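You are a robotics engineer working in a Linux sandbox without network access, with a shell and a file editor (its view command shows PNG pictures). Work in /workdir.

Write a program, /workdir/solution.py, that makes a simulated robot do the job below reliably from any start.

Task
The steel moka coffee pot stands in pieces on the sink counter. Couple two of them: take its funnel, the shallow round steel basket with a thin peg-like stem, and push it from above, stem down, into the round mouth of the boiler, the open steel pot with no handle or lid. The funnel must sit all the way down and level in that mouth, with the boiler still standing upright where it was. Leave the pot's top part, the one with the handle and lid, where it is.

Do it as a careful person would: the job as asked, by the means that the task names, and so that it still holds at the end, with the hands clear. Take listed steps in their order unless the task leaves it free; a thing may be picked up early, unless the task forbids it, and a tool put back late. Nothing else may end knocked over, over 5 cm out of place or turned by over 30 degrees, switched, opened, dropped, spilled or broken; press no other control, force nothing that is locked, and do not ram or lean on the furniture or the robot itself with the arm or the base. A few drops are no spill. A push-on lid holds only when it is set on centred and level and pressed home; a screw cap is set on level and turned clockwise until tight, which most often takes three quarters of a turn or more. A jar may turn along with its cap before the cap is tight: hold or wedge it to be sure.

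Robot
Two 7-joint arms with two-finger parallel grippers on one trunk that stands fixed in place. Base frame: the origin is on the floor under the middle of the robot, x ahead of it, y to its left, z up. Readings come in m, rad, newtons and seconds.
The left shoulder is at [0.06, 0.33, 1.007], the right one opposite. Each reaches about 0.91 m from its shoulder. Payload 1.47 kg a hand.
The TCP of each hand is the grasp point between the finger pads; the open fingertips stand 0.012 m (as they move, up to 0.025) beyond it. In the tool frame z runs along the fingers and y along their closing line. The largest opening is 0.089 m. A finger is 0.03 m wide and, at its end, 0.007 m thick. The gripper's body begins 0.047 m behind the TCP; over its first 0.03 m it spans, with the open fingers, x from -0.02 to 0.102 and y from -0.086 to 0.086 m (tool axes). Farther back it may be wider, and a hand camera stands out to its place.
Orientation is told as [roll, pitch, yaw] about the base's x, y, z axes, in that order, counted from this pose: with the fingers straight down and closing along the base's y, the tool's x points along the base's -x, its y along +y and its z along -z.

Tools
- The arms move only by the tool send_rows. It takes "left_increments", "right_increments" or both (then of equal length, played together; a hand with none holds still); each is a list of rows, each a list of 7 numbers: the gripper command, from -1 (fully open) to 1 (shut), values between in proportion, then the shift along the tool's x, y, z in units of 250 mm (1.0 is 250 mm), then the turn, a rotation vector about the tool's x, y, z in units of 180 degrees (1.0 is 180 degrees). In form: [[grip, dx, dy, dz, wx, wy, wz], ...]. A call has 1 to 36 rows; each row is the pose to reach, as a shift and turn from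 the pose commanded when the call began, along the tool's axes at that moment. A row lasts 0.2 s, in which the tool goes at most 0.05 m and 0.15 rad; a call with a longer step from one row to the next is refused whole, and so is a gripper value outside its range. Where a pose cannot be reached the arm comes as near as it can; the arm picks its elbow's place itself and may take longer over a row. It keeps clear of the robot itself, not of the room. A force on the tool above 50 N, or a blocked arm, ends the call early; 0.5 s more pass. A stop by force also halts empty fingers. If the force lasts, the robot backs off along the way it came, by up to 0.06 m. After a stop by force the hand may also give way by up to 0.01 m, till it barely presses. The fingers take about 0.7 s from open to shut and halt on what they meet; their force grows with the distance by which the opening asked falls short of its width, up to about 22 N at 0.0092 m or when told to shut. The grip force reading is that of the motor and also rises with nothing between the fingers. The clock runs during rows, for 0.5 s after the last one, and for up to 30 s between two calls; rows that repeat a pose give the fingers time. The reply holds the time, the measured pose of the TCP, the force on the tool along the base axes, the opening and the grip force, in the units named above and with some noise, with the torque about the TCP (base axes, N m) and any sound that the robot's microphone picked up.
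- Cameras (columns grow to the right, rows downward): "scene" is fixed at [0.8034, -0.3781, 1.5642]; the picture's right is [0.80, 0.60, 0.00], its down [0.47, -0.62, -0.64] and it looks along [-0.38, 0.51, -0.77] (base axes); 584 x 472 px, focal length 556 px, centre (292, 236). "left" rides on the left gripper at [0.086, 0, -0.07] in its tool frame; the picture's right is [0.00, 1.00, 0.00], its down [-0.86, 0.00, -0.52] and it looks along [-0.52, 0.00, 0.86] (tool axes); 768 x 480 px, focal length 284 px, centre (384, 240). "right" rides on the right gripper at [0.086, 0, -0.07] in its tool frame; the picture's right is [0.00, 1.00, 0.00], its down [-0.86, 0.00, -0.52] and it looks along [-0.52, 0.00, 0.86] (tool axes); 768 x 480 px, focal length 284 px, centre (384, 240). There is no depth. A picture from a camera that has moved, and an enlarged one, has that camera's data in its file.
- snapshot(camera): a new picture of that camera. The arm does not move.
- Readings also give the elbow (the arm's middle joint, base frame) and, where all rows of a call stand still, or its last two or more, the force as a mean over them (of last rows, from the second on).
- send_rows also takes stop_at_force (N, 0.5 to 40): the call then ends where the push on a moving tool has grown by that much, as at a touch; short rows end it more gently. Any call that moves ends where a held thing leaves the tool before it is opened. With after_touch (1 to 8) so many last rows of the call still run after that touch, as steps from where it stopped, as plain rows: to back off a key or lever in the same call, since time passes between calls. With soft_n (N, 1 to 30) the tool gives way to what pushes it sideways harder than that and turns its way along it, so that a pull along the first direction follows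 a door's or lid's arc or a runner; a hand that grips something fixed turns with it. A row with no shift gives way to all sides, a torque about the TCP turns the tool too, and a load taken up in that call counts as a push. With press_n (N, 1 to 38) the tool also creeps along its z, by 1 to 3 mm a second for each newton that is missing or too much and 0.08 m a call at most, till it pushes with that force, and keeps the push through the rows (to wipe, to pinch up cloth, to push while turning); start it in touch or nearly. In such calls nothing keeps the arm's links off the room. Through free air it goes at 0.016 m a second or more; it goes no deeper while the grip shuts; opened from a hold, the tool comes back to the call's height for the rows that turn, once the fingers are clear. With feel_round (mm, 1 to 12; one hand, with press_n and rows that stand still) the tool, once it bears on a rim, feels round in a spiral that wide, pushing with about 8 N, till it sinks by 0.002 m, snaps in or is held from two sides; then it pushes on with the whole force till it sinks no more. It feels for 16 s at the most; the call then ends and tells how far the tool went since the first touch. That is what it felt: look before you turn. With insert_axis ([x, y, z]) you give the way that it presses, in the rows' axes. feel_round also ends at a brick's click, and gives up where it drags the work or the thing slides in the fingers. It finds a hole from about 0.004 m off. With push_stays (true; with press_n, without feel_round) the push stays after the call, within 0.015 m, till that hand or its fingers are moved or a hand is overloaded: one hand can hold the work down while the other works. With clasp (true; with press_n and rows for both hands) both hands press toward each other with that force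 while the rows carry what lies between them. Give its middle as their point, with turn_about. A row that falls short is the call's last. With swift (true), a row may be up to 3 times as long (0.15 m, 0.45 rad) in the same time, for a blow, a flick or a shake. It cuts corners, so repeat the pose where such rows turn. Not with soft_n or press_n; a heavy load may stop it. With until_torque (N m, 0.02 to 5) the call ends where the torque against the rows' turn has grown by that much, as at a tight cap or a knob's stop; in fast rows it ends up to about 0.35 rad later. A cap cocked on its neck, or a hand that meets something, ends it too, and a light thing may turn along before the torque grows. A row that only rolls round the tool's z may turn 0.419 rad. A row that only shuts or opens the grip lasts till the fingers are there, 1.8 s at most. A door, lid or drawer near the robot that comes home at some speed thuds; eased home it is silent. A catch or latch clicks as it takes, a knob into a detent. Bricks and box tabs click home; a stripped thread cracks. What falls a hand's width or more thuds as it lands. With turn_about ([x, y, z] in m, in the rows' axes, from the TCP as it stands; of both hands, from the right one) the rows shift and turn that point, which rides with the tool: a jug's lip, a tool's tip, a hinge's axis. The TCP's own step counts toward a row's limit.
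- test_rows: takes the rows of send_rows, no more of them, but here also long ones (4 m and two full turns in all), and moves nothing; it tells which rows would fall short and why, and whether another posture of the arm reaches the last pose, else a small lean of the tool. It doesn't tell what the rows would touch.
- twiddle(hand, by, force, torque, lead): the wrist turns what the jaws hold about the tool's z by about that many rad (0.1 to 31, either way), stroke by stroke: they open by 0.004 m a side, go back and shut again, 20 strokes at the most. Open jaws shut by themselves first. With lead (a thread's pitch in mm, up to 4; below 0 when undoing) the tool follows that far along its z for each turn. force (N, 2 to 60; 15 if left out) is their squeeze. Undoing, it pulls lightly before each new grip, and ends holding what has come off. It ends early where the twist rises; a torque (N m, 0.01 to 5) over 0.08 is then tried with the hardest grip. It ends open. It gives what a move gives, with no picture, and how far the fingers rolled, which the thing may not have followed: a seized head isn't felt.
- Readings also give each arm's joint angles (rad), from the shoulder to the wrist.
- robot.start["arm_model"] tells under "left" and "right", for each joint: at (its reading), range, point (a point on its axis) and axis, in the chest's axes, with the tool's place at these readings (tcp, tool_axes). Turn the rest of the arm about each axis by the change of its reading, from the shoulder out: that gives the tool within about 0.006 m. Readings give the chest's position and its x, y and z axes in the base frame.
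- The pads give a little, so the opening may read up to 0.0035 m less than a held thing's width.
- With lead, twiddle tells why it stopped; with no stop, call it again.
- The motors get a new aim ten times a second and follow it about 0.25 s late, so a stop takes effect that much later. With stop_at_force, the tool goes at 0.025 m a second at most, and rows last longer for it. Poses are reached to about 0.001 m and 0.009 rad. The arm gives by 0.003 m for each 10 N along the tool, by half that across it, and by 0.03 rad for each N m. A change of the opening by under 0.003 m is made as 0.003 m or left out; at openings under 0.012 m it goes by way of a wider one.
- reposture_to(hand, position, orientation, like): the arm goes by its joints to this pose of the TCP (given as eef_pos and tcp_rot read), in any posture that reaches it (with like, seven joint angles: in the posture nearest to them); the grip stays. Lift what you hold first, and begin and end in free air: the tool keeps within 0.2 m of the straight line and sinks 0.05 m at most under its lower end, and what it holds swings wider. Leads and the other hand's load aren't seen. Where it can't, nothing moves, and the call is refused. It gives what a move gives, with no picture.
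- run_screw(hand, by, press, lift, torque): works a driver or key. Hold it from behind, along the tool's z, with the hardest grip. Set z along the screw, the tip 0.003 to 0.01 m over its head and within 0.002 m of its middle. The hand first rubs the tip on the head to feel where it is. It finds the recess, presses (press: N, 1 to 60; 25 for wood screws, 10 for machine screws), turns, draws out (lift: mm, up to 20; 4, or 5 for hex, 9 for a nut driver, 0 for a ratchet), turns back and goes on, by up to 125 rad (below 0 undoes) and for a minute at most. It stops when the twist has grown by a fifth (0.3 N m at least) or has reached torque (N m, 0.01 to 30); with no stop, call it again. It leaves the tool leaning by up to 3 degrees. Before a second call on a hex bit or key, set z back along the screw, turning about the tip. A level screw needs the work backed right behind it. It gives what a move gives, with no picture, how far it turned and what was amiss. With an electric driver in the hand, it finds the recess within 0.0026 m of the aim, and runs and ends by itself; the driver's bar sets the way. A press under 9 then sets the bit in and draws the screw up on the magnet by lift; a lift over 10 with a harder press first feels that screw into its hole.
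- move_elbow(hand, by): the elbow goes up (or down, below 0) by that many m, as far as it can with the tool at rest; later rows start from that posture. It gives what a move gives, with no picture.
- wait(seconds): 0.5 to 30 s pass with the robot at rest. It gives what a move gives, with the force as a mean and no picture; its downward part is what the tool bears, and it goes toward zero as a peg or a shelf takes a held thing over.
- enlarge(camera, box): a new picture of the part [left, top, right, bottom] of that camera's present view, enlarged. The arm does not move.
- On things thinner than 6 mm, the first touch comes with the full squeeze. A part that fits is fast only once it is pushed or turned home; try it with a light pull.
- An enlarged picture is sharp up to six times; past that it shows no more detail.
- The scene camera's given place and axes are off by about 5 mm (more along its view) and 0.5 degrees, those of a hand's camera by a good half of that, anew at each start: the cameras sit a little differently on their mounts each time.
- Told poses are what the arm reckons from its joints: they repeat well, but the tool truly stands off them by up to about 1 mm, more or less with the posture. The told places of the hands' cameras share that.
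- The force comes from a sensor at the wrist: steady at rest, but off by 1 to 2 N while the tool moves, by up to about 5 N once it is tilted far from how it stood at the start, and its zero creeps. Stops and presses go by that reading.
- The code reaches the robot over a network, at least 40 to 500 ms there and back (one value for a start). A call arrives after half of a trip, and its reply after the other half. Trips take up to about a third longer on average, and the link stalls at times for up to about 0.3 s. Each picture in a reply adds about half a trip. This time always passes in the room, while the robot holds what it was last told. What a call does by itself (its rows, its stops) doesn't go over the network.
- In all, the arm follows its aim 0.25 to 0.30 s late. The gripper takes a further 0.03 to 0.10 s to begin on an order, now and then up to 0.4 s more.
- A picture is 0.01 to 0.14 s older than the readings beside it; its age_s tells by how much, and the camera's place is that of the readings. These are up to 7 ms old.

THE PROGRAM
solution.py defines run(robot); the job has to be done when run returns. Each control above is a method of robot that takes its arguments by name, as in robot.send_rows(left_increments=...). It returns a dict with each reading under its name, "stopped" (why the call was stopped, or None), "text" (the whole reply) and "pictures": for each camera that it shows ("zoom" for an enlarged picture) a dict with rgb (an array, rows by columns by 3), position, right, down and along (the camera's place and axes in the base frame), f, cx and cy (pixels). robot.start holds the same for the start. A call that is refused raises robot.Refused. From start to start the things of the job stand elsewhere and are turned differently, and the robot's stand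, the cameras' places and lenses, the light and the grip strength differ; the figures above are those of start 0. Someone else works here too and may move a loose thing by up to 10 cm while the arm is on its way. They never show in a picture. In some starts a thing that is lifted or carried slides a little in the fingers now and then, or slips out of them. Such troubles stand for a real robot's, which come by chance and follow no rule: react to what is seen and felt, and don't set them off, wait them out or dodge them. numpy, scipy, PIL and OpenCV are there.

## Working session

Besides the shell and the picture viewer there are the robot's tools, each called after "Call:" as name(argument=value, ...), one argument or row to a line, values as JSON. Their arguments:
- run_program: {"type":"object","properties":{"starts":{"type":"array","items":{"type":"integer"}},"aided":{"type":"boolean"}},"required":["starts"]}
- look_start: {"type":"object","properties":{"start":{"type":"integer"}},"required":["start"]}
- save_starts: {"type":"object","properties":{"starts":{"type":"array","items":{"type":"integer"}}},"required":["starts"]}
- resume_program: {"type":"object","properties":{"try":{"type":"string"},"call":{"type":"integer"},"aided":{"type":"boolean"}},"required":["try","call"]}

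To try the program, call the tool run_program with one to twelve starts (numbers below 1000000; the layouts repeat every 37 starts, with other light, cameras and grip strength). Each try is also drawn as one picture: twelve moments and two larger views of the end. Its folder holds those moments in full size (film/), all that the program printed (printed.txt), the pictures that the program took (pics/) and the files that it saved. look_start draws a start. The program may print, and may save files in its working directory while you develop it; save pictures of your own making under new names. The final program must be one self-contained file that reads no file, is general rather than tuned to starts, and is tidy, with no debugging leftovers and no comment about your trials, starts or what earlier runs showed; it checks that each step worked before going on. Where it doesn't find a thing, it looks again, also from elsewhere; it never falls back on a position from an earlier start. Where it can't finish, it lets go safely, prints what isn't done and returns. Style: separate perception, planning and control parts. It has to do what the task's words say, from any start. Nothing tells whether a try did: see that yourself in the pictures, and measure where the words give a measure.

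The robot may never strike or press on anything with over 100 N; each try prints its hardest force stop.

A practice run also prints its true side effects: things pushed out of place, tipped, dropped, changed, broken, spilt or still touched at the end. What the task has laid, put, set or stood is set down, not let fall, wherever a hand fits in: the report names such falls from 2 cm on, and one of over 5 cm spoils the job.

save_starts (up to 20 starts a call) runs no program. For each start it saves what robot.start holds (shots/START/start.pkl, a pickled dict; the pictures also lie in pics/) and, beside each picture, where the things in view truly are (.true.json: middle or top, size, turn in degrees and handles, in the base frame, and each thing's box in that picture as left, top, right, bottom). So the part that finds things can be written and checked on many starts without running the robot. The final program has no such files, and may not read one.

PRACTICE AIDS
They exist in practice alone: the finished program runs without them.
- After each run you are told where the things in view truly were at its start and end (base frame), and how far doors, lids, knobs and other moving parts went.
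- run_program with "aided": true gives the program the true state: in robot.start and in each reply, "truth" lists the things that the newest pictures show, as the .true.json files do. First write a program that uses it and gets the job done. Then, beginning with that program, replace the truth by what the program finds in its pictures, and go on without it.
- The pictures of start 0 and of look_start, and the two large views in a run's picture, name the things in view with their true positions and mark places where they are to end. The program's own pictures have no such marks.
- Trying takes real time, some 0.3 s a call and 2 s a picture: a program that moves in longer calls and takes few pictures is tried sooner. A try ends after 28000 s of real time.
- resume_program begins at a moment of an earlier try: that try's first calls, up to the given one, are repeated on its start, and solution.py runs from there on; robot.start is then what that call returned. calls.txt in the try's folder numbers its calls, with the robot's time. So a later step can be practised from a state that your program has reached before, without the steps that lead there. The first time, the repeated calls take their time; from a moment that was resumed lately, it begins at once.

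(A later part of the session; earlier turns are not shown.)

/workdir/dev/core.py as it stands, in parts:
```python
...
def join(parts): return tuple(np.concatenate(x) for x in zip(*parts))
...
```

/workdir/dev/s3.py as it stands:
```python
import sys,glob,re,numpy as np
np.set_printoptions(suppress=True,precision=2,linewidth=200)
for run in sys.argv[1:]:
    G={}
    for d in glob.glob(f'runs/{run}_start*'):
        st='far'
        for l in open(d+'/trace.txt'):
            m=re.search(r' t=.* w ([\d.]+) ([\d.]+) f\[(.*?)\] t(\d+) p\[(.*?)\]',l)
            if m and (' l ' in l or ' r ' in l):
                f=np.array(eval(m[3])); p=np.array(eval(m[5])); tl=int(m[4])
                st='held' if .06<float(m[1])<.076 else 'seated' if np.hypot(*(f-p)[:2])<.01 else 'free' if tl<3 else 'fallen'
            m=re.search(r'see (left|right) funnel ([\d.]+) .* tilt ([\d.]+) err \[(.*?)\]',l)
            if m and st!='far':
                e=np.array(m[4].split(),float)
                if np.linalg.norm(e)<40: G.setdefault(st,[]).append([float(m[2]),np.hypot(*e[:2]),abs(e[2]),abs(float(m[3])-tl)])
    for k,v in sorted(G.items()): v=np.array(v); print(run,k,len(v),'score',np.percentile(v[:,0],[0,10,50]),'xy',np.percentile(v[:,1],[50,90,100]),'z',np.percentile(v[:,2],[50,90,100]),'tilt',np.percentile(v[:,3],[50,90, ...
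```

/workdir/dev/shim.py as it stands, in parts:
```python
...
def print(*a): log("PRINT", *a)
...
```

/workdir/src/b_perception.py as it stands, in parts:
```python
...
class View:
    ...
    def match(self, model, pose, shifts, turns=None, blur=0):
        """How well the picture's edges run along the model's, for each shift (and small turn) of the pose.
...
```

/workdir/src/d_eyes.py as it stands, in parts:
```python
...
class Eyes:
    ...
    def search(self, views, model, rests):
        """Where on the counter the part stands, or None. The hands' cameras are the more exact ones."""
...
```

Call:
run_program(
  starts=[131,137,139,142,143,144,145,146],
  aided=true,
)

```text
start 131: the program ran to its end; ended at 148 s after 86 calls; force stops 0; side effects: none; picture: runs/024_start131/film.png
truly, at the start (base frame, m): moka funnel middle [0.668, -0.034, 0.893], turned -69.0 degrees; sponge middle [0.631, -0.529, 0.87]
truly, at the end (base frame, m): moka funnel middle [0.762, -0.299, 0.897], turned 113.0 degrees; moka pot top [0.762, -0.298, 0.854], turned -179.0 degrees
truly, parts that move: moka lid turns from 0 (shut) to 100 (open) degrees: -0 at the start, -0 to -0 on the way, -0 at the end; kettle lid turns from 0 (shut) to 82 (open) degrees: -0 at the start, -0 to -0 on the way, -0 at the end; kettle switch turns from 0 (shut) to 14 (open) degrees: 0 at the start, 0 to 0 on the way, 0 at the end; sink tap turns from 0 (shut) to 120 (open) degrees: 0 at the start, 0 to 0 on the way, 0 at the end

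start 137: the program ran to its end; ended at 373 s after 176 calls; force stops 0; side effects: none; picture: runs/024_start137/film.png
truly, at the start (base frame, m): moka funnel middle [0.708, 0.238, 0.893], turned 41.0 degrees; moka pot middle [0.708, 0.045, 0.895], turned -72.0 degrees
truly, at the end (base frame, m): moka funnel middle [0.708, 0.044, 0.897], turned -99.0 degrees; sponge middle [0.631, -0.329, 0.87]; moka lid middle [0.8, -0.25, 0.976], turned to -0.0 degrees (shut 0.0, open 100.0)
truly, parts that move: moka lid turns from 0 (shut) to 100 (open) degrees: -0 at the start, -0 to -0 on the way, -0 at the end; kettle lid turns from 0 (shut) to 82 (open) degrees: -0 at the start, -0 to -0 on the way, -0 at the end; kettle switch turns from 0 (shut) to 14 (open) degrees: 0 at the start, 0 to 0 on the way, 0 at the end

start 139: the program ran to its end; ended at 188 s after 93 calls; force stops 0; side effects: none; picture: runs/024_start139/film.png
truly, at the start (base frame, m): moka funnel middle [0.733, 0.108, 0.893], turned 41.0 degrees; moka pot middle [0.6, -0.073, 0.895], turned 70.0 degrees; moka lid middle [0.65, -0.4, 0.976], turned to -0.0 degrees (shut 0.0, open 100.0); sponge middle [0.481, -0.479, 0.87]; kettle lid middle [0.784, -0.178, 1.065], turned to -0.0 degrees (shut 0.0, open 82.0); moka top middle [0.675, -0.4, 0.909], turned 0.0 degrees; electric kettle middle [0.789, -0.205, 0.966], turned -80.0 degrees; kettle base middle [0.782, -0.174, 0.862], turned -80.0 degrees; blue cloth middle [0.78, -0.175, 0.851], its own corners [[0.677, -0.275, 0.851], [0.874, -0.28, 0.851], [0.88, -0.082, 0.853], [0.683, -0.076, 0.851]], 100% lying open; kettle switch middle [0.802, -0.277, 0.889], turned to 0.0 degrees (shut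 0.0, open 14.0)
truly, at the end (base frame, m): moka funnel middle [0.583, 0.262, 0.74], turned 72.0 degrees; moka lid middle [0.65, -0.4, 0.976], turned to -0.0 degrees (shut 0.0, open 100.0); kettle lid middle [0.784, -0.178, 1.065], turned to -0.0 degrees (shut 0.0, open 82.0); sponge middle [0.481, -0.479, 0.87]; moka pot middle [0.6, -0.073, 0.895], turned 70.0 degrees; moka top middle [0.675, -0.4, 0.909], turned 0.0 degrees; electric kettle middle [0.789, -0.205, 0.966], turned -80.0 degrees
truly, parts that move: moka lid turns from 0 (shut) to 100 (open) degrees: -0 at the start, -0 to -0 on the way, -0 at the end; kettle lid turns from 0 (shut) to 82 (open) degrees: -0 at the start, -0 to -0 on the way, -0 at the end; kettle switch turns from 0 (shut) to 14 (open) degrees: 0 at the start, 0 to 0 on the way, 0 at the end; sink tap turns from 0 (shut) to 120 (open) degrees: 0 at the start, 0 to 0 on the way, 0 at the end

start 142: the program ran to its end; ended at 384 s after 158 calls; force stops 0; side effects: moka funnel was dropped, not set down; picture: runs/024_start142/film.png
truly, at the start (base frame, m): moka funnel middle [0.727, 0.167, 0.893], turned 29.0 degrees; sponge middle [0.531, -0.329, 0.87]; moka pot middle [0.639, -0.039, 0.895], turned 156.0 degrees; moka lid middle [0.7, -0.25, 0.976], turned to -0.0 degrees (shut 0.0, open 100.0); moka top middle [0.725, -0.25, 0.909], turned 0.0 degrees
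truly, at the end (base frame, m): moka funnel middle [0.642, -0.038, 0.897], turned 78.0 degrees; sponge middle [0.531, -0.329, 0.87]; moka lid middle [0.7, -0.25, 0.976], turned to -0.0 degrees (shut 0.0, open 100.0); moka top middle [0.725, -0.25, 0.909], turned 0.0 degrees; moka pot middle [0.639, -0.039, 0.895], turned 156.0 degrees
truly, parts that move: moka lid turns from 0 (shut) to 100 (open) degrees: -0 at the start, -0 to -0 on the way, -0 at the end; kettle lid turns from 0 (shut) to 82 (open) degrees: -0 at the start, -0 to -0 on the way, -0 at the end; kettle switch turns from 0 (shut) to 14 (open) degrees: 0 at the start, 0 to 0 on the way, 0 at the end; sink tap turns from 0 (shut) to 120 (open) degrees: 0 at the start, 0 to 0 on the way, 0 at the end

start 143: the program ran to its end; ended at 283 s after 132 calls; force stops 0; side effects: none; picture: runs/024_start143/film.png
truly, at the start (base frame, m): moka funnel middle [0.851, 0.096, 0.893], turned -114.0 degrees; moka pot top [0.654, -0.182, 0.856], turned 91.0 degrees; moka pot middle [0.655, -0.182, 0.897], turned 91.0 degrees; sponge middle [0.581, -0.429, 0.87]
truly, at the end (base frame, m): moka funnel middle [0.66, -0.181, 0.897], turned 126.0 degrees; moka pot top [0.657, -0.182, 0.854], turned 91.0 degrees; moka pot middle [0.657, -0.182, 0.895], turned 91.0 degrees; sponge middle [0.581, -0.429, 0.87]; moka lid middle [0.75, -0.35, 0.976], turned to -0.0 degrees (shut 0.0, open 100.0)
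truly, parts that move: moka lid turns from 0 (shut) to 100 (open) degrees: -0 at the start, -0 to -0 on the way, -0 at the end; kettle lid turns from 0 (shut) to 82 (open) degrees: -0 at the start, -0 to -0 on the way, -0 at the end; kettle switch turns from 0 (shut) to 14 (open) degrees: 0 at the start, 0 to 0 on the way, 0 at the end; sink tap turns from 0 (shut) to 120 (open) degrees: 0 at the start, 0 to 0 on the way, 0 at the end

start 144: the program ran to its end; ended at 154 s after 88 calls; force stops 0; side effects: none; picture: runs/024_start144/film.png
truly, at the start (base frame, m): moka funnel middle [0.771, 0.055, 0.893], turned 103.0 degrees; moka pot middle [0.667, -0.294, 0.895], turned 18.0 degrees; sponge middle [0.581, -0.529, 0.87]; moka lid middle [0.75, -0.45, 0.976], turned to -0.0 degrees (shut 0.0, open 100.0)
truly, at the end (base frame, m): moka funnel middle [0.67, -0.294, 0.897], turned 116.0 degrees; moka pot top [0.667, -0.294, 0.854], turned 18.0 degrees; moka pot middle [0.667, -0.294, 0.895], turned 18.0 degrees; moka lid middle [0.75, -0.45, 0.976], turned to -0.0 degrees (shut 0.0, open 100.0); sponge middle [0.581, -0.529, 0.87]
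truly, parts that move: moka lid turns from 0 (shut) to 100 (open) degrees: -0 at the start, -0 to -0 on the way, -0 at the end; kettle lid turns from 0 (shut) to 82 (open) degrees: -0 at the start, -0 to -0 on the way, -0 at the end; kettle switch turns from 0 (shut) to 14 (open) degrees: 0 at the start, 0 to 0 on the way, 0 at the end; sink tap turns from 0 (shut) to 120 (open) degrees: 0 at the start, 0 to 0 on the way, 0 at the end

start 145: the program ran to its end; ended at 1064 s after 491 calls; force stops 0; side effects: none; picture: runs/024_start145/film.png
truly, at the start (base frame, m): moka funnel middle [0.758, 0.088, 0.893], turned 20.0 degrees; moka pot top [0.748, -0.3, 0.854], turned 82.0 degrees
truly, at the end (base frame, m): moka funnel middle [0.635, -0.369, 0.874], turned 148.0 degrees; moka pot middle [0.748, -0.3, 0.895], turned 83.0 degrees
truly, parts that move: moka lid turns from 0 (shut) to 100 (open) degrees: -0 at the start, -0 to -0 on the way, -0 at the end; kettle lid turns from 0 (shut) to 82 (open) degrees: -0 at the start, -0 to -0 on the way, -0 at the end; kettle switch turns from 0 (shut) to 14 (open) degrees: 0 at the start, 0 to 0 on the way, 0 at the end; sink tap turns from 0 (shut) to 120 (open) degrees: 0 at the start, 0 to 0 on the way, 0 at the end

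start 146: the program ran to its end; ended at 233 s after 129 calls; force stops 0; side effects: none; picture: runs/024_start146/film.png
truly, at the start (base frame, m): moka funnel middle [0.77, 0.211, 0.893], turned 15.0 degrees; moka pot middle [0.707, 0.058, 0.895], turned -137.0 degrees
truly, at the end (base frame, m): moka funnel middle [0.707, 0.056, 0.897], turned 23.0 degrees; sponge middle [0.631, -0.379, 0.87]; moka lid middle [0.8, -0.3, 0.976], turned to -0.0 degrees (shut 0.0, open 100.0)
truly, parts that move: moka lid turns from 0 (shut) to 100 (open) degrees: -0 at the start, -0 to -0 on the way, -0 at the end; kettle lid turns from 0 (shut) to 82 (open) degrees: -0 at the start, -0 to -0 on the way, -0 at the end; kettle switch turns from 0 (shut) to 14 (open) degrees: 0 at the start, 0 to 0 on the way, 0 at the end
```

```bash
cd /workdir; cat > dev/s2.py <<'E'
import sys,glob,re
for d in sorted(glob.glob(f'runs/{sys.argv[1]}_start*'),key=lambda d:int(d.split('start')[1])):
    L=open(d+'/trace.txt').read().split('\n'); out=[]; F=[]
    for l in L:
        if l.startswith('FALLEN'): F.append(l.split()[1]+('*' if int(l.split()[-1])<15 else ''))
        elif l.startswith('PLAN'):
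            m=re.match(r'PLAN (.)\w+ (\w+) w ([\d.]+) alpha (\S+) head (\S+) lean (\S+) slant (\S+) tests (\d+) at \[(.*?)\].* t(\d+)',l)
            kind='direct' if m[2]=='direct' else {'0.069':'basket','0.025':'pinch'}.get(m[3],'stem')
            out.append(f"{'/'.join(F)} {m[1]}-{kind} a{m[4]} h{m[5]} l{m[6]} s{m[7]}{' n'+m[8] if m[8]!='1' else ''} @{','.join(m[9].split())} t{m[10]}".strip()); F=[]
        elif l.startswith(('PRINT','Traceback')) or 'Error' in l:
            if 'sits all' in l: continue
            out.append('/'.join(F)+' '+('INJ' if 'INJECTED' in l else 'SLIP' if 'left the tool' in l else '!'+l[6:140].replace('Looking again, as ',''))); F=[]
        elif l.startswith('END'):
            m=re.match(r'END f\[(.*?)\] t(\d+) p\[(.*?)\] t(\d+)',l)
            if m: f,p=eval(m[1]),eval(m[3]); dx=((f[0]-p[0])**2+(f[1]-p[1])**2)**.5; out.append(('OK' if dx<.005 and f[2]-p[2]<.0035 and int(m[2])<=3 else 'FAIL '+m[1])+f' t{m[2]} dz{(f[2]-p[2])*1e3:.0f} dx{dx*1e3:.0f}')
    print(d[9:],[l.split()[1] for l in L if ' t=' in l][-1],' |'.join(out))
E
python dev/s2.py 024; python dev/s3.py 024
```

```text
start131 t=147.8 r-direct a35 h29 l35 s0 @0.53,0.02,0.94 t0 | INJ |0.72*/0.34 r-direct a50 h67 l-13 s13 @0.54,-0.03,0.89 t65 |OK t0 dz2 dx1
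start137 t=372.6 l-direct a35 h-15 l35 s0 @0.56,0.09,0.94 t0 | INJ |0.75*/0.33 l-basket a100 h-54 l34 s0 @0.66,0.04,0.89 t65 |0.77*/0.32 l-basket a105 h-71 l39 s0 @0.65,0.05,0.89 t65 |0.73*/0.32 l-direct a29 h108 l-34 s0 @0.63,-0.01,0.89 t65 |OK t0 dz2 dx1
start139 t=188.2 l-direct a35 h-15 l35 s0 @0.73,0.11,0.93 t0 | INJ |0.46/0.7* l-direct a35 h75 l-29 s0 @0.62,0.34,0.76 t65 | SLIP |0.44/0.72* !Not done: the funnel is not seated in the boiler, as no hand can take it where it is. |FAIL 0.583, 0.262, 0.74 t70 dz-155 dx335
start142 t=384.2 l-direct a35 h-15 l35 s0 @0.68,0.02,0.93 t0 | INJ |0.5/0.91* l-stem a-160 h39 l16 s-3 @0.57,0.29,0.72 t175 | SLIP |0.42/0.96* l-stem a-145 h19 l35 s0 @0.64,0.35,0.71 t180 | SLIP |0.43/0.61* l-direct a35 h136 l-33 s0 @0.7,0.3,0.75 t71 |OK t1 dz2 dx3
start143 t=282.5 l-direct a45 h-15 l45 s0 @0.75,0.05,0.93 t0 | INJ |0.72*/0.38 l-pinch a45 h-42 l51 s25 @0.74,-0.07,0.89 t64 |0.74*/0.37 r-direct a35 h122 l-29 s13 @0.56,0.04,0.89 t65 |OK t2 dz2 dx3
start144 t=153.8 r-direct a40 h29 l40 s0 @0.68,0.1,0.94 t0 | INJ |0.69*/0.38 r-direct a35 h-119 l-30 s0 @0.66,0.02,0.89 t65 |OK t0 dz2 dx3
start145 t=1063.9 r-direct a40 h29 l40 s0 @0.61,0.14,0.94 t0 | INJ |0.49/0.62* l-basket a89 h41 l25 s-13 @0.61,0.43,0.76 t65 |0.66*/0.36 r-direct a35 h-144 l-29 s0 @0.6,0.07,0.89 t65 | SLIP |0.48*/0.36 r-basket a100 h-32 l34 s0 @0.52,-0.16,0.89 t65 | SLIP |0.78*/0.35 r-stem a-145 h-21 l34 s0 @0.56,-0.16,0.85 t180 | SLIP |0.51/0.36 r-basket a135 h0 l34 s0 @0.41,-0.03,0.87 t65 | !the funnel is not between the fingers. |0.5/0.35 r-basket a115 h0 l14 s0 @0.41,-0.03,0.88 t65 | !the funnel is not between the fingers. |0.42*/0.36 r-direct a65 h0 l0 s-13 @0.53,-0.32,0.89 t65 | !the right hand fell short of its aim. |0.47/0.35 r-basket a135 h0 l34 s0 @0.42,0.12,0.89 t65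 | !the funnel is not where it was expected. |0.43/0.34 r-basket a95 h0 l-5 s0 @0.41,-0.03,0.88 t65 | !the funnel is not where it was expected. |0.43/0.35 r-stem a130 h0 l29 s0 n7 @0.41,-0.03,0.87 t65 | !the funnel is not where it was expected. |0.43/0.34 r-basket a75 h-1 l-25 s0 n4 @0.41,-0.03,0.88 t65 | !the funnel is not where it was expected. |0.5/0.34 r-stem a109 h0 l10 s0 n7 @0.41,-0.03,0.88 t65 | !the funnel is not between the fingers. |0.5/0.36 r-stem a89 h0 l-9 s0 n13 @0.41,-0.03,0.88 t65 | !the funnel is not between the fingers. | !Not done: the funnel is not seated in the boiler, as several attempts did not get it there. |FAIL 0.635, -0.369, 0.874 t65 dz-21 dx132
start146 t=232.6 l-direct a35 h-15 l35 s0 @0.62,0.11,0.94 t0 | SLIP |0.72*/0.36 l-direct a35 h13 l35 s0 @0.62,0.11,0.94 t0 | INJ |0.65*/0.36 l-direct a55 h56 l-5 s26 @0.68,0.08,0.89 t65 |OK t0 dz2 dx2
024 fallen 34 score [0.67 0.7  0.82] xy [0.69 1.58 2.56] z [0.5  1.88 2.8 ] tilt [0.8  3.79 7.9 ]
024 free 32 score [0.71 0.77 0.92] xy [0.79 1.91 2.6 ] z [0.65 3.12 4.4 ] tilt [0.  0.  0.4]
024 held 25 score [0.68 0.71 0.8 ] xy [0.85 1.29 1.81] z [0.5 1.1 1.7] tilt [0.4  0.76 1.4 ]
024 seated 12 score [0.74 0.76 0.82] xy [1.   1.41 3.08] z [1.1  2.56 5.2 ] tilt [0.9  3.13 3.7 ]
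```

```bash
cd /workdir
grep -A40 "alpha 35 head 136" runs/024_start142/trace.txt | cut -c1-175 | sed 's/ p\[.*t0//' | head -34; echo; grep -B3 -A1 "INJECTED\|left the tool;" runs/024_start142/trace.txt | grep " t=" | cut -c1-150 | sed 's/ p\[.*t0//'; cat runs/024_start142/printed.txt | tail -5
```

```text
PLAN left direct w 0.069 alpha 35 head 136 lean -33 slant 0 tests 1 at [0.7  0.3  0.75] f[0.774, 0.427, 0.741] t71
123 t=309.0 l 16 [ 0.6398 -0.0388  1.06  ] F [0.2, -0.1, -0.7] w 0.0883 0.2 f[0.774, 0.427, 0.741] t71  
123 t=309.0 r 16 [ 0.3599 -0.5001  1.1996] F [0.2, -0.1, 0.1] w 0.0888 0.0 f[0.774, 0.427, 0.741] t71  
    125 see left boiler 0.99 [ 0.6391 -0.0388  0.9396] tilt 0.0 err [ 0.1  0.2 -0.4]
    127 see right boiler 0.83 [ 0.6404 -0.0387  0.9372] tilt 0.0 err [ 1.4  0.3 -2.8]
    129 see scene boiler 0.88 [ 0.6345 -0.0352  0.9421] tilt 0.0 err [-4.5  3.8  2.1]
130 t=319.9 l 23 [0.7435 0.454  1.0004] F [0.6, 0.1, -0.7] w 0.0883 0.0 f[0.774, 0.427, 0.741] t71  
131 t=326.1 l 26 [0.7434 0.4547 0.875 ] F [0.2, 0.0, -0.4] w 0.0883 0.1 f[0.774, 0.427, 0.741] t71  
    132 see left funnel 0.79 [0.7444 0.4554 0.7562] tilt 71.2 err [0.2 0.7 1.3]
133 t=331.3 l 15 [0.7436 0.4559 0.8065] F [0.4, -0.2, -0.4] w 0.0883 0.1 f[0.774, 0.427, 0.741] t71  
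    134 see left funnel 0.84 [0.7447 0.455  0.7559] tilt 70.8 err [0.2 0.2 0.7]
135 t=335.6 l 12 [0.7441 0.4556 0.756 ] F [0.3, -0.2, -0.3] w 0.0883 0.1 f[0.774, 0.427, 0.741] t71  
136 t=338.5 l 1 [0.7443 0.4556 0.7564] F [0.0, -0.3, 1.5] w 0.0707 23.9 f[0.775, 0.427, 0.741] t71  
137 t=341.5 l 10 [0.7442 0.4569 0.9991] F [0.6, -0.4, -1.2] w 0.0707 24.5 f[0.774, 0.428, 0.984] t71  
    138 see left funnel 0.84 [0.7453 0.4561 0.9982] tilt 71.8 err [0.2 0.3 0.8]
139 t=348.1 l 24 [ 0.637  -0.0379  1.0595] F [0.6, 0.1, -1.0] w 0.0691 21.5 f[0.639, -0.039, 1.016] t1  
    140 see left funnel 0.8 [ 0.6384 -0.0393  1.0581] tilt 0.8 err [-0.4 -0.8 -0.9]
    142 see right boiler 0.82 [ 0.6403 -0.0387  0.9372] tilt 0.0 err [ 1.3  0.3 -2.8]
143 t=355.5 l 19 [ 0.638  -0.0377  0.9704] F [0.4, -0.2, -0.8] w 0.0675 23.9 f[0.639, -0.038, 0.926] t1  
    144 see left funnel 0.8 [ 0.6384 -0.0381  0.9696] tilt 1.1 err [ 0.2 -0.2 -0.4]
145 t=358.8 l 9 [ 0.6382 -0.0372  0.9633] F [0.5, -0.4, 0.0] w 0.0675 22.6 f[0.64, -0.037, 0.919] t1 stopped in row 7 (left hand): the force on the 
146 t=360.0 l 1 [ 0.6381 -0.0371  0.9638] F [0.3, 0.0, -0.9] w 0.0675 23.6 f[0.639, -0.037, 0.919] t1  
    147 see left funnel 0.81 [ 0.6386 -0.0375  0.9628] tilt 1.1 err [-0.6 -0.7 -0.2]
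148 t=362.2 l 1 [ 0.6386 -0.0371  0.9646] F [0.3, -0.1, -0.5] w 0.0888 0.0 f[0.642, -0.038, 0.897] t1  
149 t=363.8 l 3 [ 0.6388 -0.0393  1.0151] F [0.8, -0.2, -0.3] w 0.0888 0.1 f[0.642, -0.038, 0.897] t1  
    150 see left boiler 0.9 [ 0.638  -0.0385  0.9373] tilt 0.0 err [-1.   0.5 -2.7]
    150 see left funnel 0.76 [ 0.6397 -0.04    0.9373] tilt 4.3 err [-1.   0.9 -2.6]
151 t=366.4 l 1 [ 0.6387 -0.0395  1.0141] F [0.3, 0.0, -0.4] w 0.0 19.9 f[0.642, -0.038, 0.897] t1  
152 t=368.2 l 3 [ 0.6378 -0.0385  0.9856] F [0.2, -0.3, -0.4] w 0.0 19.6 f[0.642, -0.038, 0.897] t1  
153 t=374.2 l 28 [ 0.6386 -0.0385  0.9444] F [0.1, -0.2, 0.1] w 0.0 19.9 f[0.642, -0.038, 0.897] t1 stopped in row 25 (left hand): the force on the 
154 t=376.0 l 4 [ 0.6372 -0.0394  1.0059] F [0.3, 0.0, -0.6] w 0.0 19.6 f[0.642, -0.038, 0.897] t1  
155 t=378.1 l 1 [ 0.6374 -0.0394  1.0056] F [0.3, 0.0, -0.5] w 0.0888 0.1 f[0.642, -0.038, 0.897] t1  
156 t=379.5 l 2 [ 0.6385 -0.0389  1.0126] F [0.4, -0.2, -0.7] w 0.0888 0.1 f[0.642, -0.038, 0.897] t1  
    157 see left boiler 0.92 [ 0.6392 -0.0388  0.939 ] tilt 0.0 err [ 0.2  0.2 -1. ]

27 t=44.4 l 6 [0.7271 0.1669 1.0569] F [0.3, -0.2, -0.5] w 0.072 24.2 f[0.728, 0.167, 1.013] t1  
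28 t=47.6 l 10 [0.7273 0.4705 1.0075] F [0.4, -0.1, -0.5] w 0.0715 23.6 f[0.73, 0.476, 0.964] t8  
29 t=48.9 l 1 [0.7273 0.4705 1.0073] F [0.4, 0.0, -0.2] w 0.0888 0.0 f[0.684, 0.462, 0.764] t65  
31 t=53.6 l 3 [0.7256 0.4637 1.0594] F [0.2, -0.2, -0.1] w 0.0888 0.1 f[0.625, 0.441, 0.76] t175  
61 t=141.0 l 12 [0.6259 0.4406 0.7815] F [-0.1, -0.4, 0.0] w 0.0888 0.1 f[0.625, 0.441, 0.76] t175  
62 t=142.8 l 1 [0.6261 0.4407 0.7818] F [-0.1, -0.3, -0.1] w 0.0141 23.8 f[0.625, 0.441, 0.76] t175  
63 t=145.5 l 9 [0.6304 0.4328 0.9995] F [0.1, -0.4, -0.5] w 0.0 17.7 f[0.597, 0.469, 0.778] t160 stopped in row 9 (left han
64 t=146.7 l 1 [0.6304 0.4331 0.9994] F [0.2, -0.3, -0.2] w 0.0 18.1 f[0.694, 0.499, 0.757] t180  
96 t=235.0 l 11 [0.6916 0.497  0.7806] F [-0.1, -0.1, -0.1] w 0.0888 0.1 f[0.694, 0.499, 0.757] t180  
97 t=236.8 l 1 [0.6916 0.4969 0.7806] F [-0.2, -0.1, -0.1] w 0.0152 24.0 f[0.694, 0.498, 0.757] t180  
98 t=239.1 l 9 [0.6927 0.494  0.9428] F [0.1, 0.1, -0.8] w 0.0 18.0 f[0.783, 0.432, 0.748] t84 stopped in row 7 (left hand)
99 t=240.3 l 1 [0.6927 0.4941 0.9429] F [0.1, 0.1, -0.5] w 0.0 18.7 f[0.772, 0.426, 0.742] t71  
```

View /workdir/runs/024_start145/film.png

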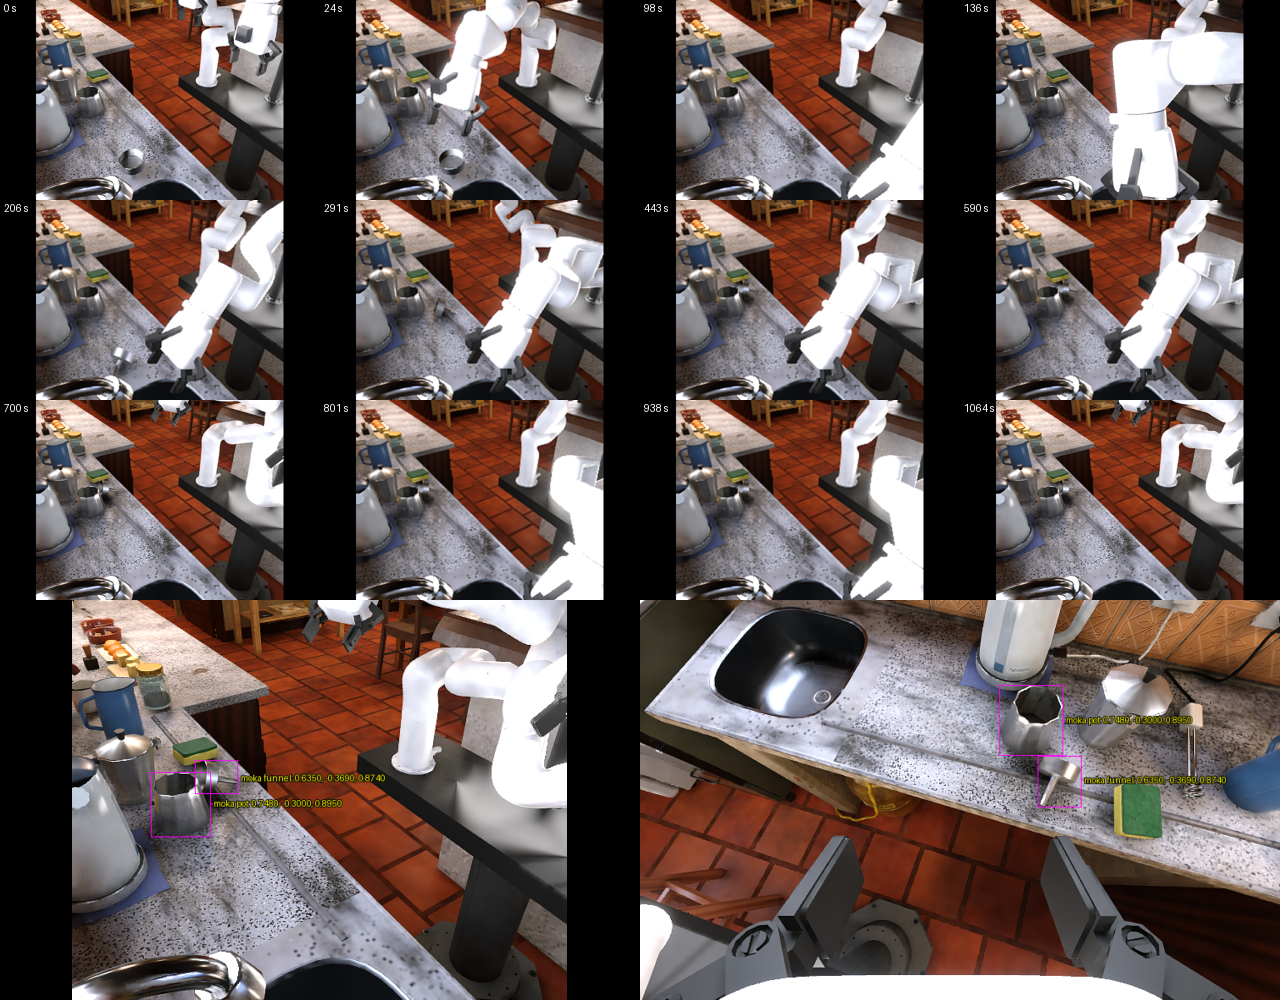

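```bash
cd /workdir; cat > dev/s4.py <<'E'
import sys,glob,re
for run in sys.argv[1:]:
  for d in sorted(glob.glob(f'runs/{run}_start*')):
    prev=None; out=[]
    for l in open(d+'/trace.txt'):
        m=re.search(r' t=([\d.]+) ([lr]) .* w ([\d.]+) ([\d.]+) f\[(.*?)\] t(\d+) p\[(.*?)\]',l)
        if not m: continue
        cur=(m[2],float(m[3]),eval(m[5]),int(m[6]),eval(m[7]))
        if prev and prev[0]==cur[0] and .01<prev[1]<.078 and (cur[1]>.08 or 'left the tool' in l):
            inb=abs(cur[2][0]-cur[4][0])+abs(cur[2][1]-cur[4][1])<.012
            out.append(f"{'slip' if 'left the tool' in l else 'SEAT' if inb else 'open'} {1e3*(prev[2][2]-cur[2][2]):.0f}")
        prev=cur
    print(d[5:8],d[-3:],', '.join(out))
E
python dev/s4.py 017 023 024; python dev/s4.py 020 | grep 127; grep -i -h "drop\|fell\|thud" runs/024_start142/calls.txt runs/024_start142/trace.txt | cut -c1-200 | head; ls runs/024_start142 runs/024_start142/film; tail -3 runs/024_start142/calls.txt | cut -c1-300
```

```text
017 100 SEAT 23
017 101 SEAT 24
017 102 SEAT 23
017 103 SEAT 24
017 104 SEAT 22
017 105 SEAT 24
017 106 SEAT 24
017 107 SEAT 23
017 108 SEAT 24
017 109 SEAT 24
017 110 SEAT 16
017 111 SEAT 23
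023 130 open 120, open 21, SEAT 23
023 131 open 130, slip 0, open 17
023 132 open 129, open 22, SEAT 23
023 134 open 84
023 137 open 64, open 6
023 138 open 181, SEAT 23
023 139 slip 8, slip 0, open 199, open 19, open 1, slip 0
023 141 open 168, slip 9, open 2, SEAT 23
024 131 open 116, SEAT 23
024 137 open 88, open 0, open 22, SEAT 23
024 139 open 164, slip -3
024 142 open 200, slip -18, slip 9, SEAT 22
024 143 open 91, open 1, SEAT 24
024 144 open 46, SEAT 18
024 145 open 59, open 18, slip 0, slip -19, slip 121
024 146 slip 0, open 118, SEAT 20
020 127 open 67, SEAT 22
PRINT Looking again, as INJECTED DROP.
runs/024_start142:
calls.txt
film
film.png
log.pkl
pics
printed.txt
solution.py
trace.txt

runs/024_start142/film:
00_0s.png
01_14s.png
02_30s.png
03_48s.png
04_60s.png
05_105s.png
06_141s.png
07_167s.png
08_226s.png
09_288s.png
10_331s.png
11_384s.png
156 379.5 s send_rows
157 380.0 s snapshot
158 384.2 s send_rows
```

```bash
cd /workdir; printf 'def run(robot):\n    robot.wait(seconds=1)\n' > solution.py
```

```text
(no output)
```

Call:
resume_program(
  try="024_start142",
  call=32,
)

```text
start 142: the program ran to its end; ended at 57 s after 1 calls; force stops 0; side effects: none; picture: runs/025_start142/film.png
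truly, at the start (base frame, m): moka funnel middle [0.727, 0.167, 0.893], turned 29.0 degrees; sponge middle [0.531, -0.329, 0.87]; moka pot middle [0.639, -0.039, 0.895], turned 156.0 degrees; moka lid middle [0.7, -0.25, 0.976], turned to -0.0 degrees (shut 0.0, open 100.0); moka top middle [0.725, -0.25, 0.909], turned 0.0 degrees
truly, at the end (base frame, m): moka funnel middle [0.625, 0.441, 0.76], turned -161.0 degrees; sink tap middle [0.853, 0.51, 1.053], turned to 0.0 degrees (shut 0.0, open 120.0); coffee bean jar lid middle [0.51, -0.71, 0.964], turned -90.0 degrees; coffee bean jar middle [0.51, -0.71, 0.909], turned -90.0 degrees; sponge middle [0.531, -0.329, 0.87]; water jug middle [0.666, -0.55, 0.925], turned 0.0 degrees; ground coffee jar lid middle [0.5, -0.82, 0.934], turned -90.0 degrees
truly, parts that move: moka lid turns from 0 (shut) to 100 (open) degrees: -0 at the start, -0 to -0 on the way, -0 at the end; kettle lid turns from 0 (shut) to 82 (open) degrees: -0 at the start, -0 to -0 on the way, -0 at the end; kettle switch turns from 0 (shut) to 14 (open) degrees: 0 at the start, 0 to 0 on the way, 0 at the end; sink tap turns from 0 (shut) to 120 (open) degrees: 0 at the start, 0 to 0 on the way, 0 at the end
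```

Call:
resume_program(
  try="024_start142",
  call=102,
)

```text
start 142: the program ran to its end; ended at 249 s after 1 calls; force stops 0; side effects: moka funnel was dropped, not set down; picture: runs/026_start142/film.png
truly, at the start (base frame, m): moka funnel middle [0.727, 0.167, 0.893], turned 29.0 degrees; sponge middle [0.531, -0.329, 0.87]; moka pot middle [0.639, -0.039, 0.895], turned 156.0 degrees; moka lid middle [0.7, -0.25, 0.976], turned to -0.0 degrees (shut 0.0, open 100.0); moka top middle [0.725, -0.25, 0.909], turned 0.0 degrees
truly, at the end (base frame, m): moka funnel middle [0.645, 0.561, 0.738], turned 10.0 degrees; sink tap middle [0.853, 0.51, 1.053], turned to 0.0 degrees (shut 0.0, open 120.0); coffee bean jar lid middle [0.51, -0.71, 0.964], turned -90.0 degrees; coffee bean jar middle [0.51, -0.71, 0.909], turned -90.0 degrees; sponge middle [0.531, -0.329, 0.87]; water jug middle [0.666, -0.55, 0.925], turned 0.0 degrees; ground coffee jar lid middle [0.5, -0.82, 0.934], turned -90.0 degrees
truly, parts that move: moka lid turns from 0 (shut) to 100 (open) degrees: -0 at the start, -0 to -0 on the way, -0 at the end; sink tap turns from 0 (shut) to 120 (open) degrees: 0 at the start, 0 to 0 on the way, 0 at the end; kettle lid turns from 0 (shut) to 82 (open) degrees: -0 at the start, -0 to -0 on the way, -0 at the end; kettle switch turns from 0 (shut) to 14 (open) degrees: 0 at the start, 0 to 0 on the way, 0 at the end
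```

Call:
resume_program(
  try="024_start142",
  call=66,
)

```text
start 142: the program ran to its end; ended at 152 s after 1 calls; force stops 0; side effects: moka funnel is still touched; picture: runs/027_start142/film.png
truly, at the start (base frame, m): moka funnel middle [0.727, 0.167, 0.893], turned 29.0 degrees; sponge middle [0.531, -0.329, 0.87]; moka pot middle [0.639, -0.039, 0.895], turned 156.0 degrees; moka lid middle [0.7, -0.25, 0.976], turned to -0.0 degrees (shut 0.0, open 100.0); moka top middle [0.725, -0.25, 0.909], turned 0.0 degrees
truly, at the end (base frame, m): moka funnel middle [0.632, 0.431, 1.038], turned -160.0 degrees; sink tap middle [0.853, 0.51, 1.053], turned to 0.0 degrees (shut 0.0, open 120.0); coffee bean jar lid middle [0.51, -0.71, 0.964], turned -90.0 degrees; coffee bean jar middle [0.51, -0.71, 0.909], turned -90.0 degrees; sponge middle [0.531, -0.329, 0.87]; water jug middle [0.666, -0.55, 0.925], turned 0.0 degrees; ground coffee jar lid middle [0.5, -0.82, 0.934], turned -90.0 degrees
truly, parts that move: moka lid turns from 0 (shut) to 100 (open) degrees: -0 at the start, -0 to -0 on the way, -0 at the end; sink tap turns from 0 (shut) to 120 (open) degrees: 0 at the start, 0 to 0 on the way, 0 at the end; kettle lid turns from 0 (shut) to 82 (open) degrees: -0 at the start, -0 to -0 on the way, -0 at the end; kettle switch turns from 0 (shut) to 14 (open) degrees: 0 at the start, 0 to 0 on the way, 0 at the end
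```

```bash
cd /workdir; python dev/s4.py 019 020 022 | tr '\n' ';'; echo; sed -n '/^6[1-6] t=/p;/^9[6-9] t=/p' runs/024_start142/trace.txt | cut -c1-250 | sed 's/ p\[.*t0//'; grep -h -B1 "left the tool" runs/02[34]_*/trace.txt | grep " t=" | cut -c1-170 | sed 's/ p\[.*t0//; s/F \[.*\] w/w/'
```

```text
019 112 open 147;019 113 open 103;019 114 open 222;019 115 open 205;019 116 open 118;019 117 open 211;019 118 open 262;019 119 open 102;019 120 open 46;019 121 open 175;019 122 open 219;019 123 open 101;020 124 open 176;020 125 open 65;020 126 slip -3, open 180;020 127 open 67, SEAT 22;020 128 open 44;020 129 open 204;022 130 open 130;022 131 slip 9;022 132 open 207;022 133 open 64;022 134 open 86;022 135 open 84;022 136 open 237;022 137 open 68;022 138 open 203;022 139 open 144;022 140 open 195;022 141 open 164;
61 t=141.0 l 12 [0.6259 0.4406 0.7815] F [-0.1, -0.4, 0.0] w 0.0888 0.1 f[0.625, 0.441, 0.76] t175  
62 t=142.8 l 1 [0.6261 0.4407 0.7818] F [-0.1, -0.3, -0.1] w 0.0141 23.8 f[0.625, 0.441, 0.76] t175  
63 t=145.5 l 9 [0.6304 0.4328 0.9995] F [0.1, -0.4, -0.5] w 0.0 17.7 f[0.597, 0.469, 0.778] t160 stopped in row 9 (left hand): the held thing left the tool; the commanded pose is now the  
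64 t=146.7 l 1 [0.6304 0.4331 0.9994] F [0.2, -0.3, -0.2] w 0.0 18.1 f[0.694, 0.499, 0.757] t180  
65 t=147.9 l 1 [0.6304 0.4331 0.9995] F [0.0, -0.3, -0.1] w 0.0 17.6 f[0.694, 0.499, 0.757] t180  
66 t=149.8 l 4 [0.6325 0.4297 1.06  ] F [0.1, -0.3, -0.1] w 0.0 18.3 f[0.694, 0.499, 0.757] t180  
96 t=235.0 l 11 [0.6916 0.497  0.7806] F [-0.1, -0.1, -0.1] w 0.0888 0.1 f[0.694, 0.499, 0.757] t180  
97 t=236.8 l 1 [0.6916 0.4969 0.7806] F [-0.2, -0.1, -0.1] w 0.0152 24.0 f[0.694, 0.498, 0.757] t180  
98 t=239.1 l 9 [0.6927 0.494  0.9428] F [0.1, 0.1, -0.8] w 0.0 18.0 f[0.783, 0.432, 0.748] t84 stopped in row 7 (left hand): the held thing left the tool; the commanded pose is now the  
99 t=240.3 l 1 [0.6927 0.4941 0.9429] F [0.1, 0.1, -0.5] w 0.0 18.7 f[0.772, 0.426, 0.742] t71  
72 t=99.5 r 1 [ 0.7319 -0.2067  0.8857] w 0.0703 27.4 f[0.719, -0.182, 0.874] t65  
73 t=101.2 r 6 [ 0.7327 -0.2067  1.0022] w 0.0 22.8 f[0.82, -0.143, 0.874] t65 stopped in row 5 (right hand): the held thi
26 t=27.1 l 1 [0.7325 0.1081 0.9366] w 0.0705 27.1 f[0.733, 0.108, 0.893] t0  
27 t=28.9 l 6 [0.7318 0.1084 1.056 ] w 0.0 22.3 f[0.716, 0.072, 0.885] t73 stopped in row 6 (left hand): the held thing left t
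77 t=99.7 l 1 [0.662  0.0962 0.893 ] w 0.0705 28.0 f[0.697, 0.114, 0.874] t65  
78 t=101.3 l 6 [0.6619 0.0971 1.0099] w 0.0 22.4 f[0.675, 0.1, 0.874] t64 stopped in row 5 (left hand): the held thing left the
318 t=461.0 l 1 [0.6896 0.0729 0.894 ] w 0.0707 27.3 f[0.72, 0.049, 0.874] t65  
319 t=462.7 l 6 [0.689  0.0721 1.0019] w 0.0 22.5 f[0.709, -0.016, 0.874] t64 stopped in row 5 (left hand): the held thing left
79 t=108.2 l 1 [0.4538 0.2318 0.8007] w 0.0667 28.4 f[0.453, 0.231, 0.757] t1  
80 t=109.8 l 9 [0.4551 0.2333 0.9228] w 0.052 2.4 f[0.449, 0.306, 0.748] t76 stopped in row 6 (left hand): the held thing l
66 t=122.0 l 1 [0.6218 0.3414 0.7578] w 0.0707 27.7 f[0.612, 0.302, 0.738] t65  
67 t=123.7 l 10 [0.6215 0.3403 0.8665] w 0.0 21.8 f[0.579, 0.276, 0.741] t69 stopped in row 5 (left hand): the held thing left 
62 t=142.8 l 1 [0.6261 0.4407 0.7818] w 0.0141 23.8 f[0.625, 0.441, 0.76] t175  
63 t=145.5 l 9 [0.6304 0.4328 0.9995] w 0.0 17.7 f[0.597, 0.469, 0.778] t160 stopped in row 9 (left hand): the held thing l
97 t=236.8 l 1 [0.6916 0.4969 0.7806] w 0.0152 24.0 f[0.694, 0.498, 0.757] t180  
98 t=239.1 l 9 [0.6927 0.494  0.9428] w 0.0 18.0 f[0.783, 0.432, 0.748] t84 stopped in row 7 (left hand): the held thing lef
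110 t=239.9 r 1 [0.7504 0.0177 0.8944] w 0.0705 28.0 f[0.784, 0.039, 0.874] t65  
111 t=242.0 r 6 [0.7478 0.0207 1.0139] w 0.0 22.3 f[0.645, -0.171, 0.874] t64 stopped in row 6 (right hand): the held thing le
144 t=323.0 r 1 [ 0.6636 -0.2054  0.8874] w 0.0705 27.8 f[0.64, -0.19, 0.874] t65  
145 t=324.9 r 6 [ 0.6632 -0.2054  1.006 ] w 0.0 22.0 f[0.71, -0.205, 0.893] t179 stopped in row 6 (right hand): the held thing 
181 t=400.6 r 1 [ 0.7096 -0.2061  1.0358] w 0.0149 27.9 f[0.711, -0.206, 1.014] t180  
182 t=401.9 r 1 [ 0.7096 -0.207   1.0606] w 0.0 22.8 f[0.632, -0.294, 0.893] t81 stopped in row 1 (right hand): the held thing 
183 t=402.6 r 1 [ 0.7096 -0.207   1.0603] w 0.0 22.8 f[0.634, -0.375, 0.874] t64 stopped in row 1 (right hand): the held thing 
213 t=472.1 r 14 [ 0.54   -0.0792  0.856 ] w 0.0888 0.0 f[0.635, -0.369, 0.874] t65  
214 t=474.8 r 1 [ 0.5352 -0.0797  0.8651] w 0.0 20.9 f[0.635, -0.369, 0.874] t65 stopped in row 1 (right hand): the held thing
26 t=30.4 l 1 [0.7693 0.2119 0.9367] w 0.0693 27.5 f[0.77, 0.211, 0.893] t1  
27 t=32.4 l 6 [0.7698 0.2115 1.0547] w 0.0 22.4 f[0.771, 0.211, 0.893] t0 stopped in row 6 (left hand): the held thing left t
```

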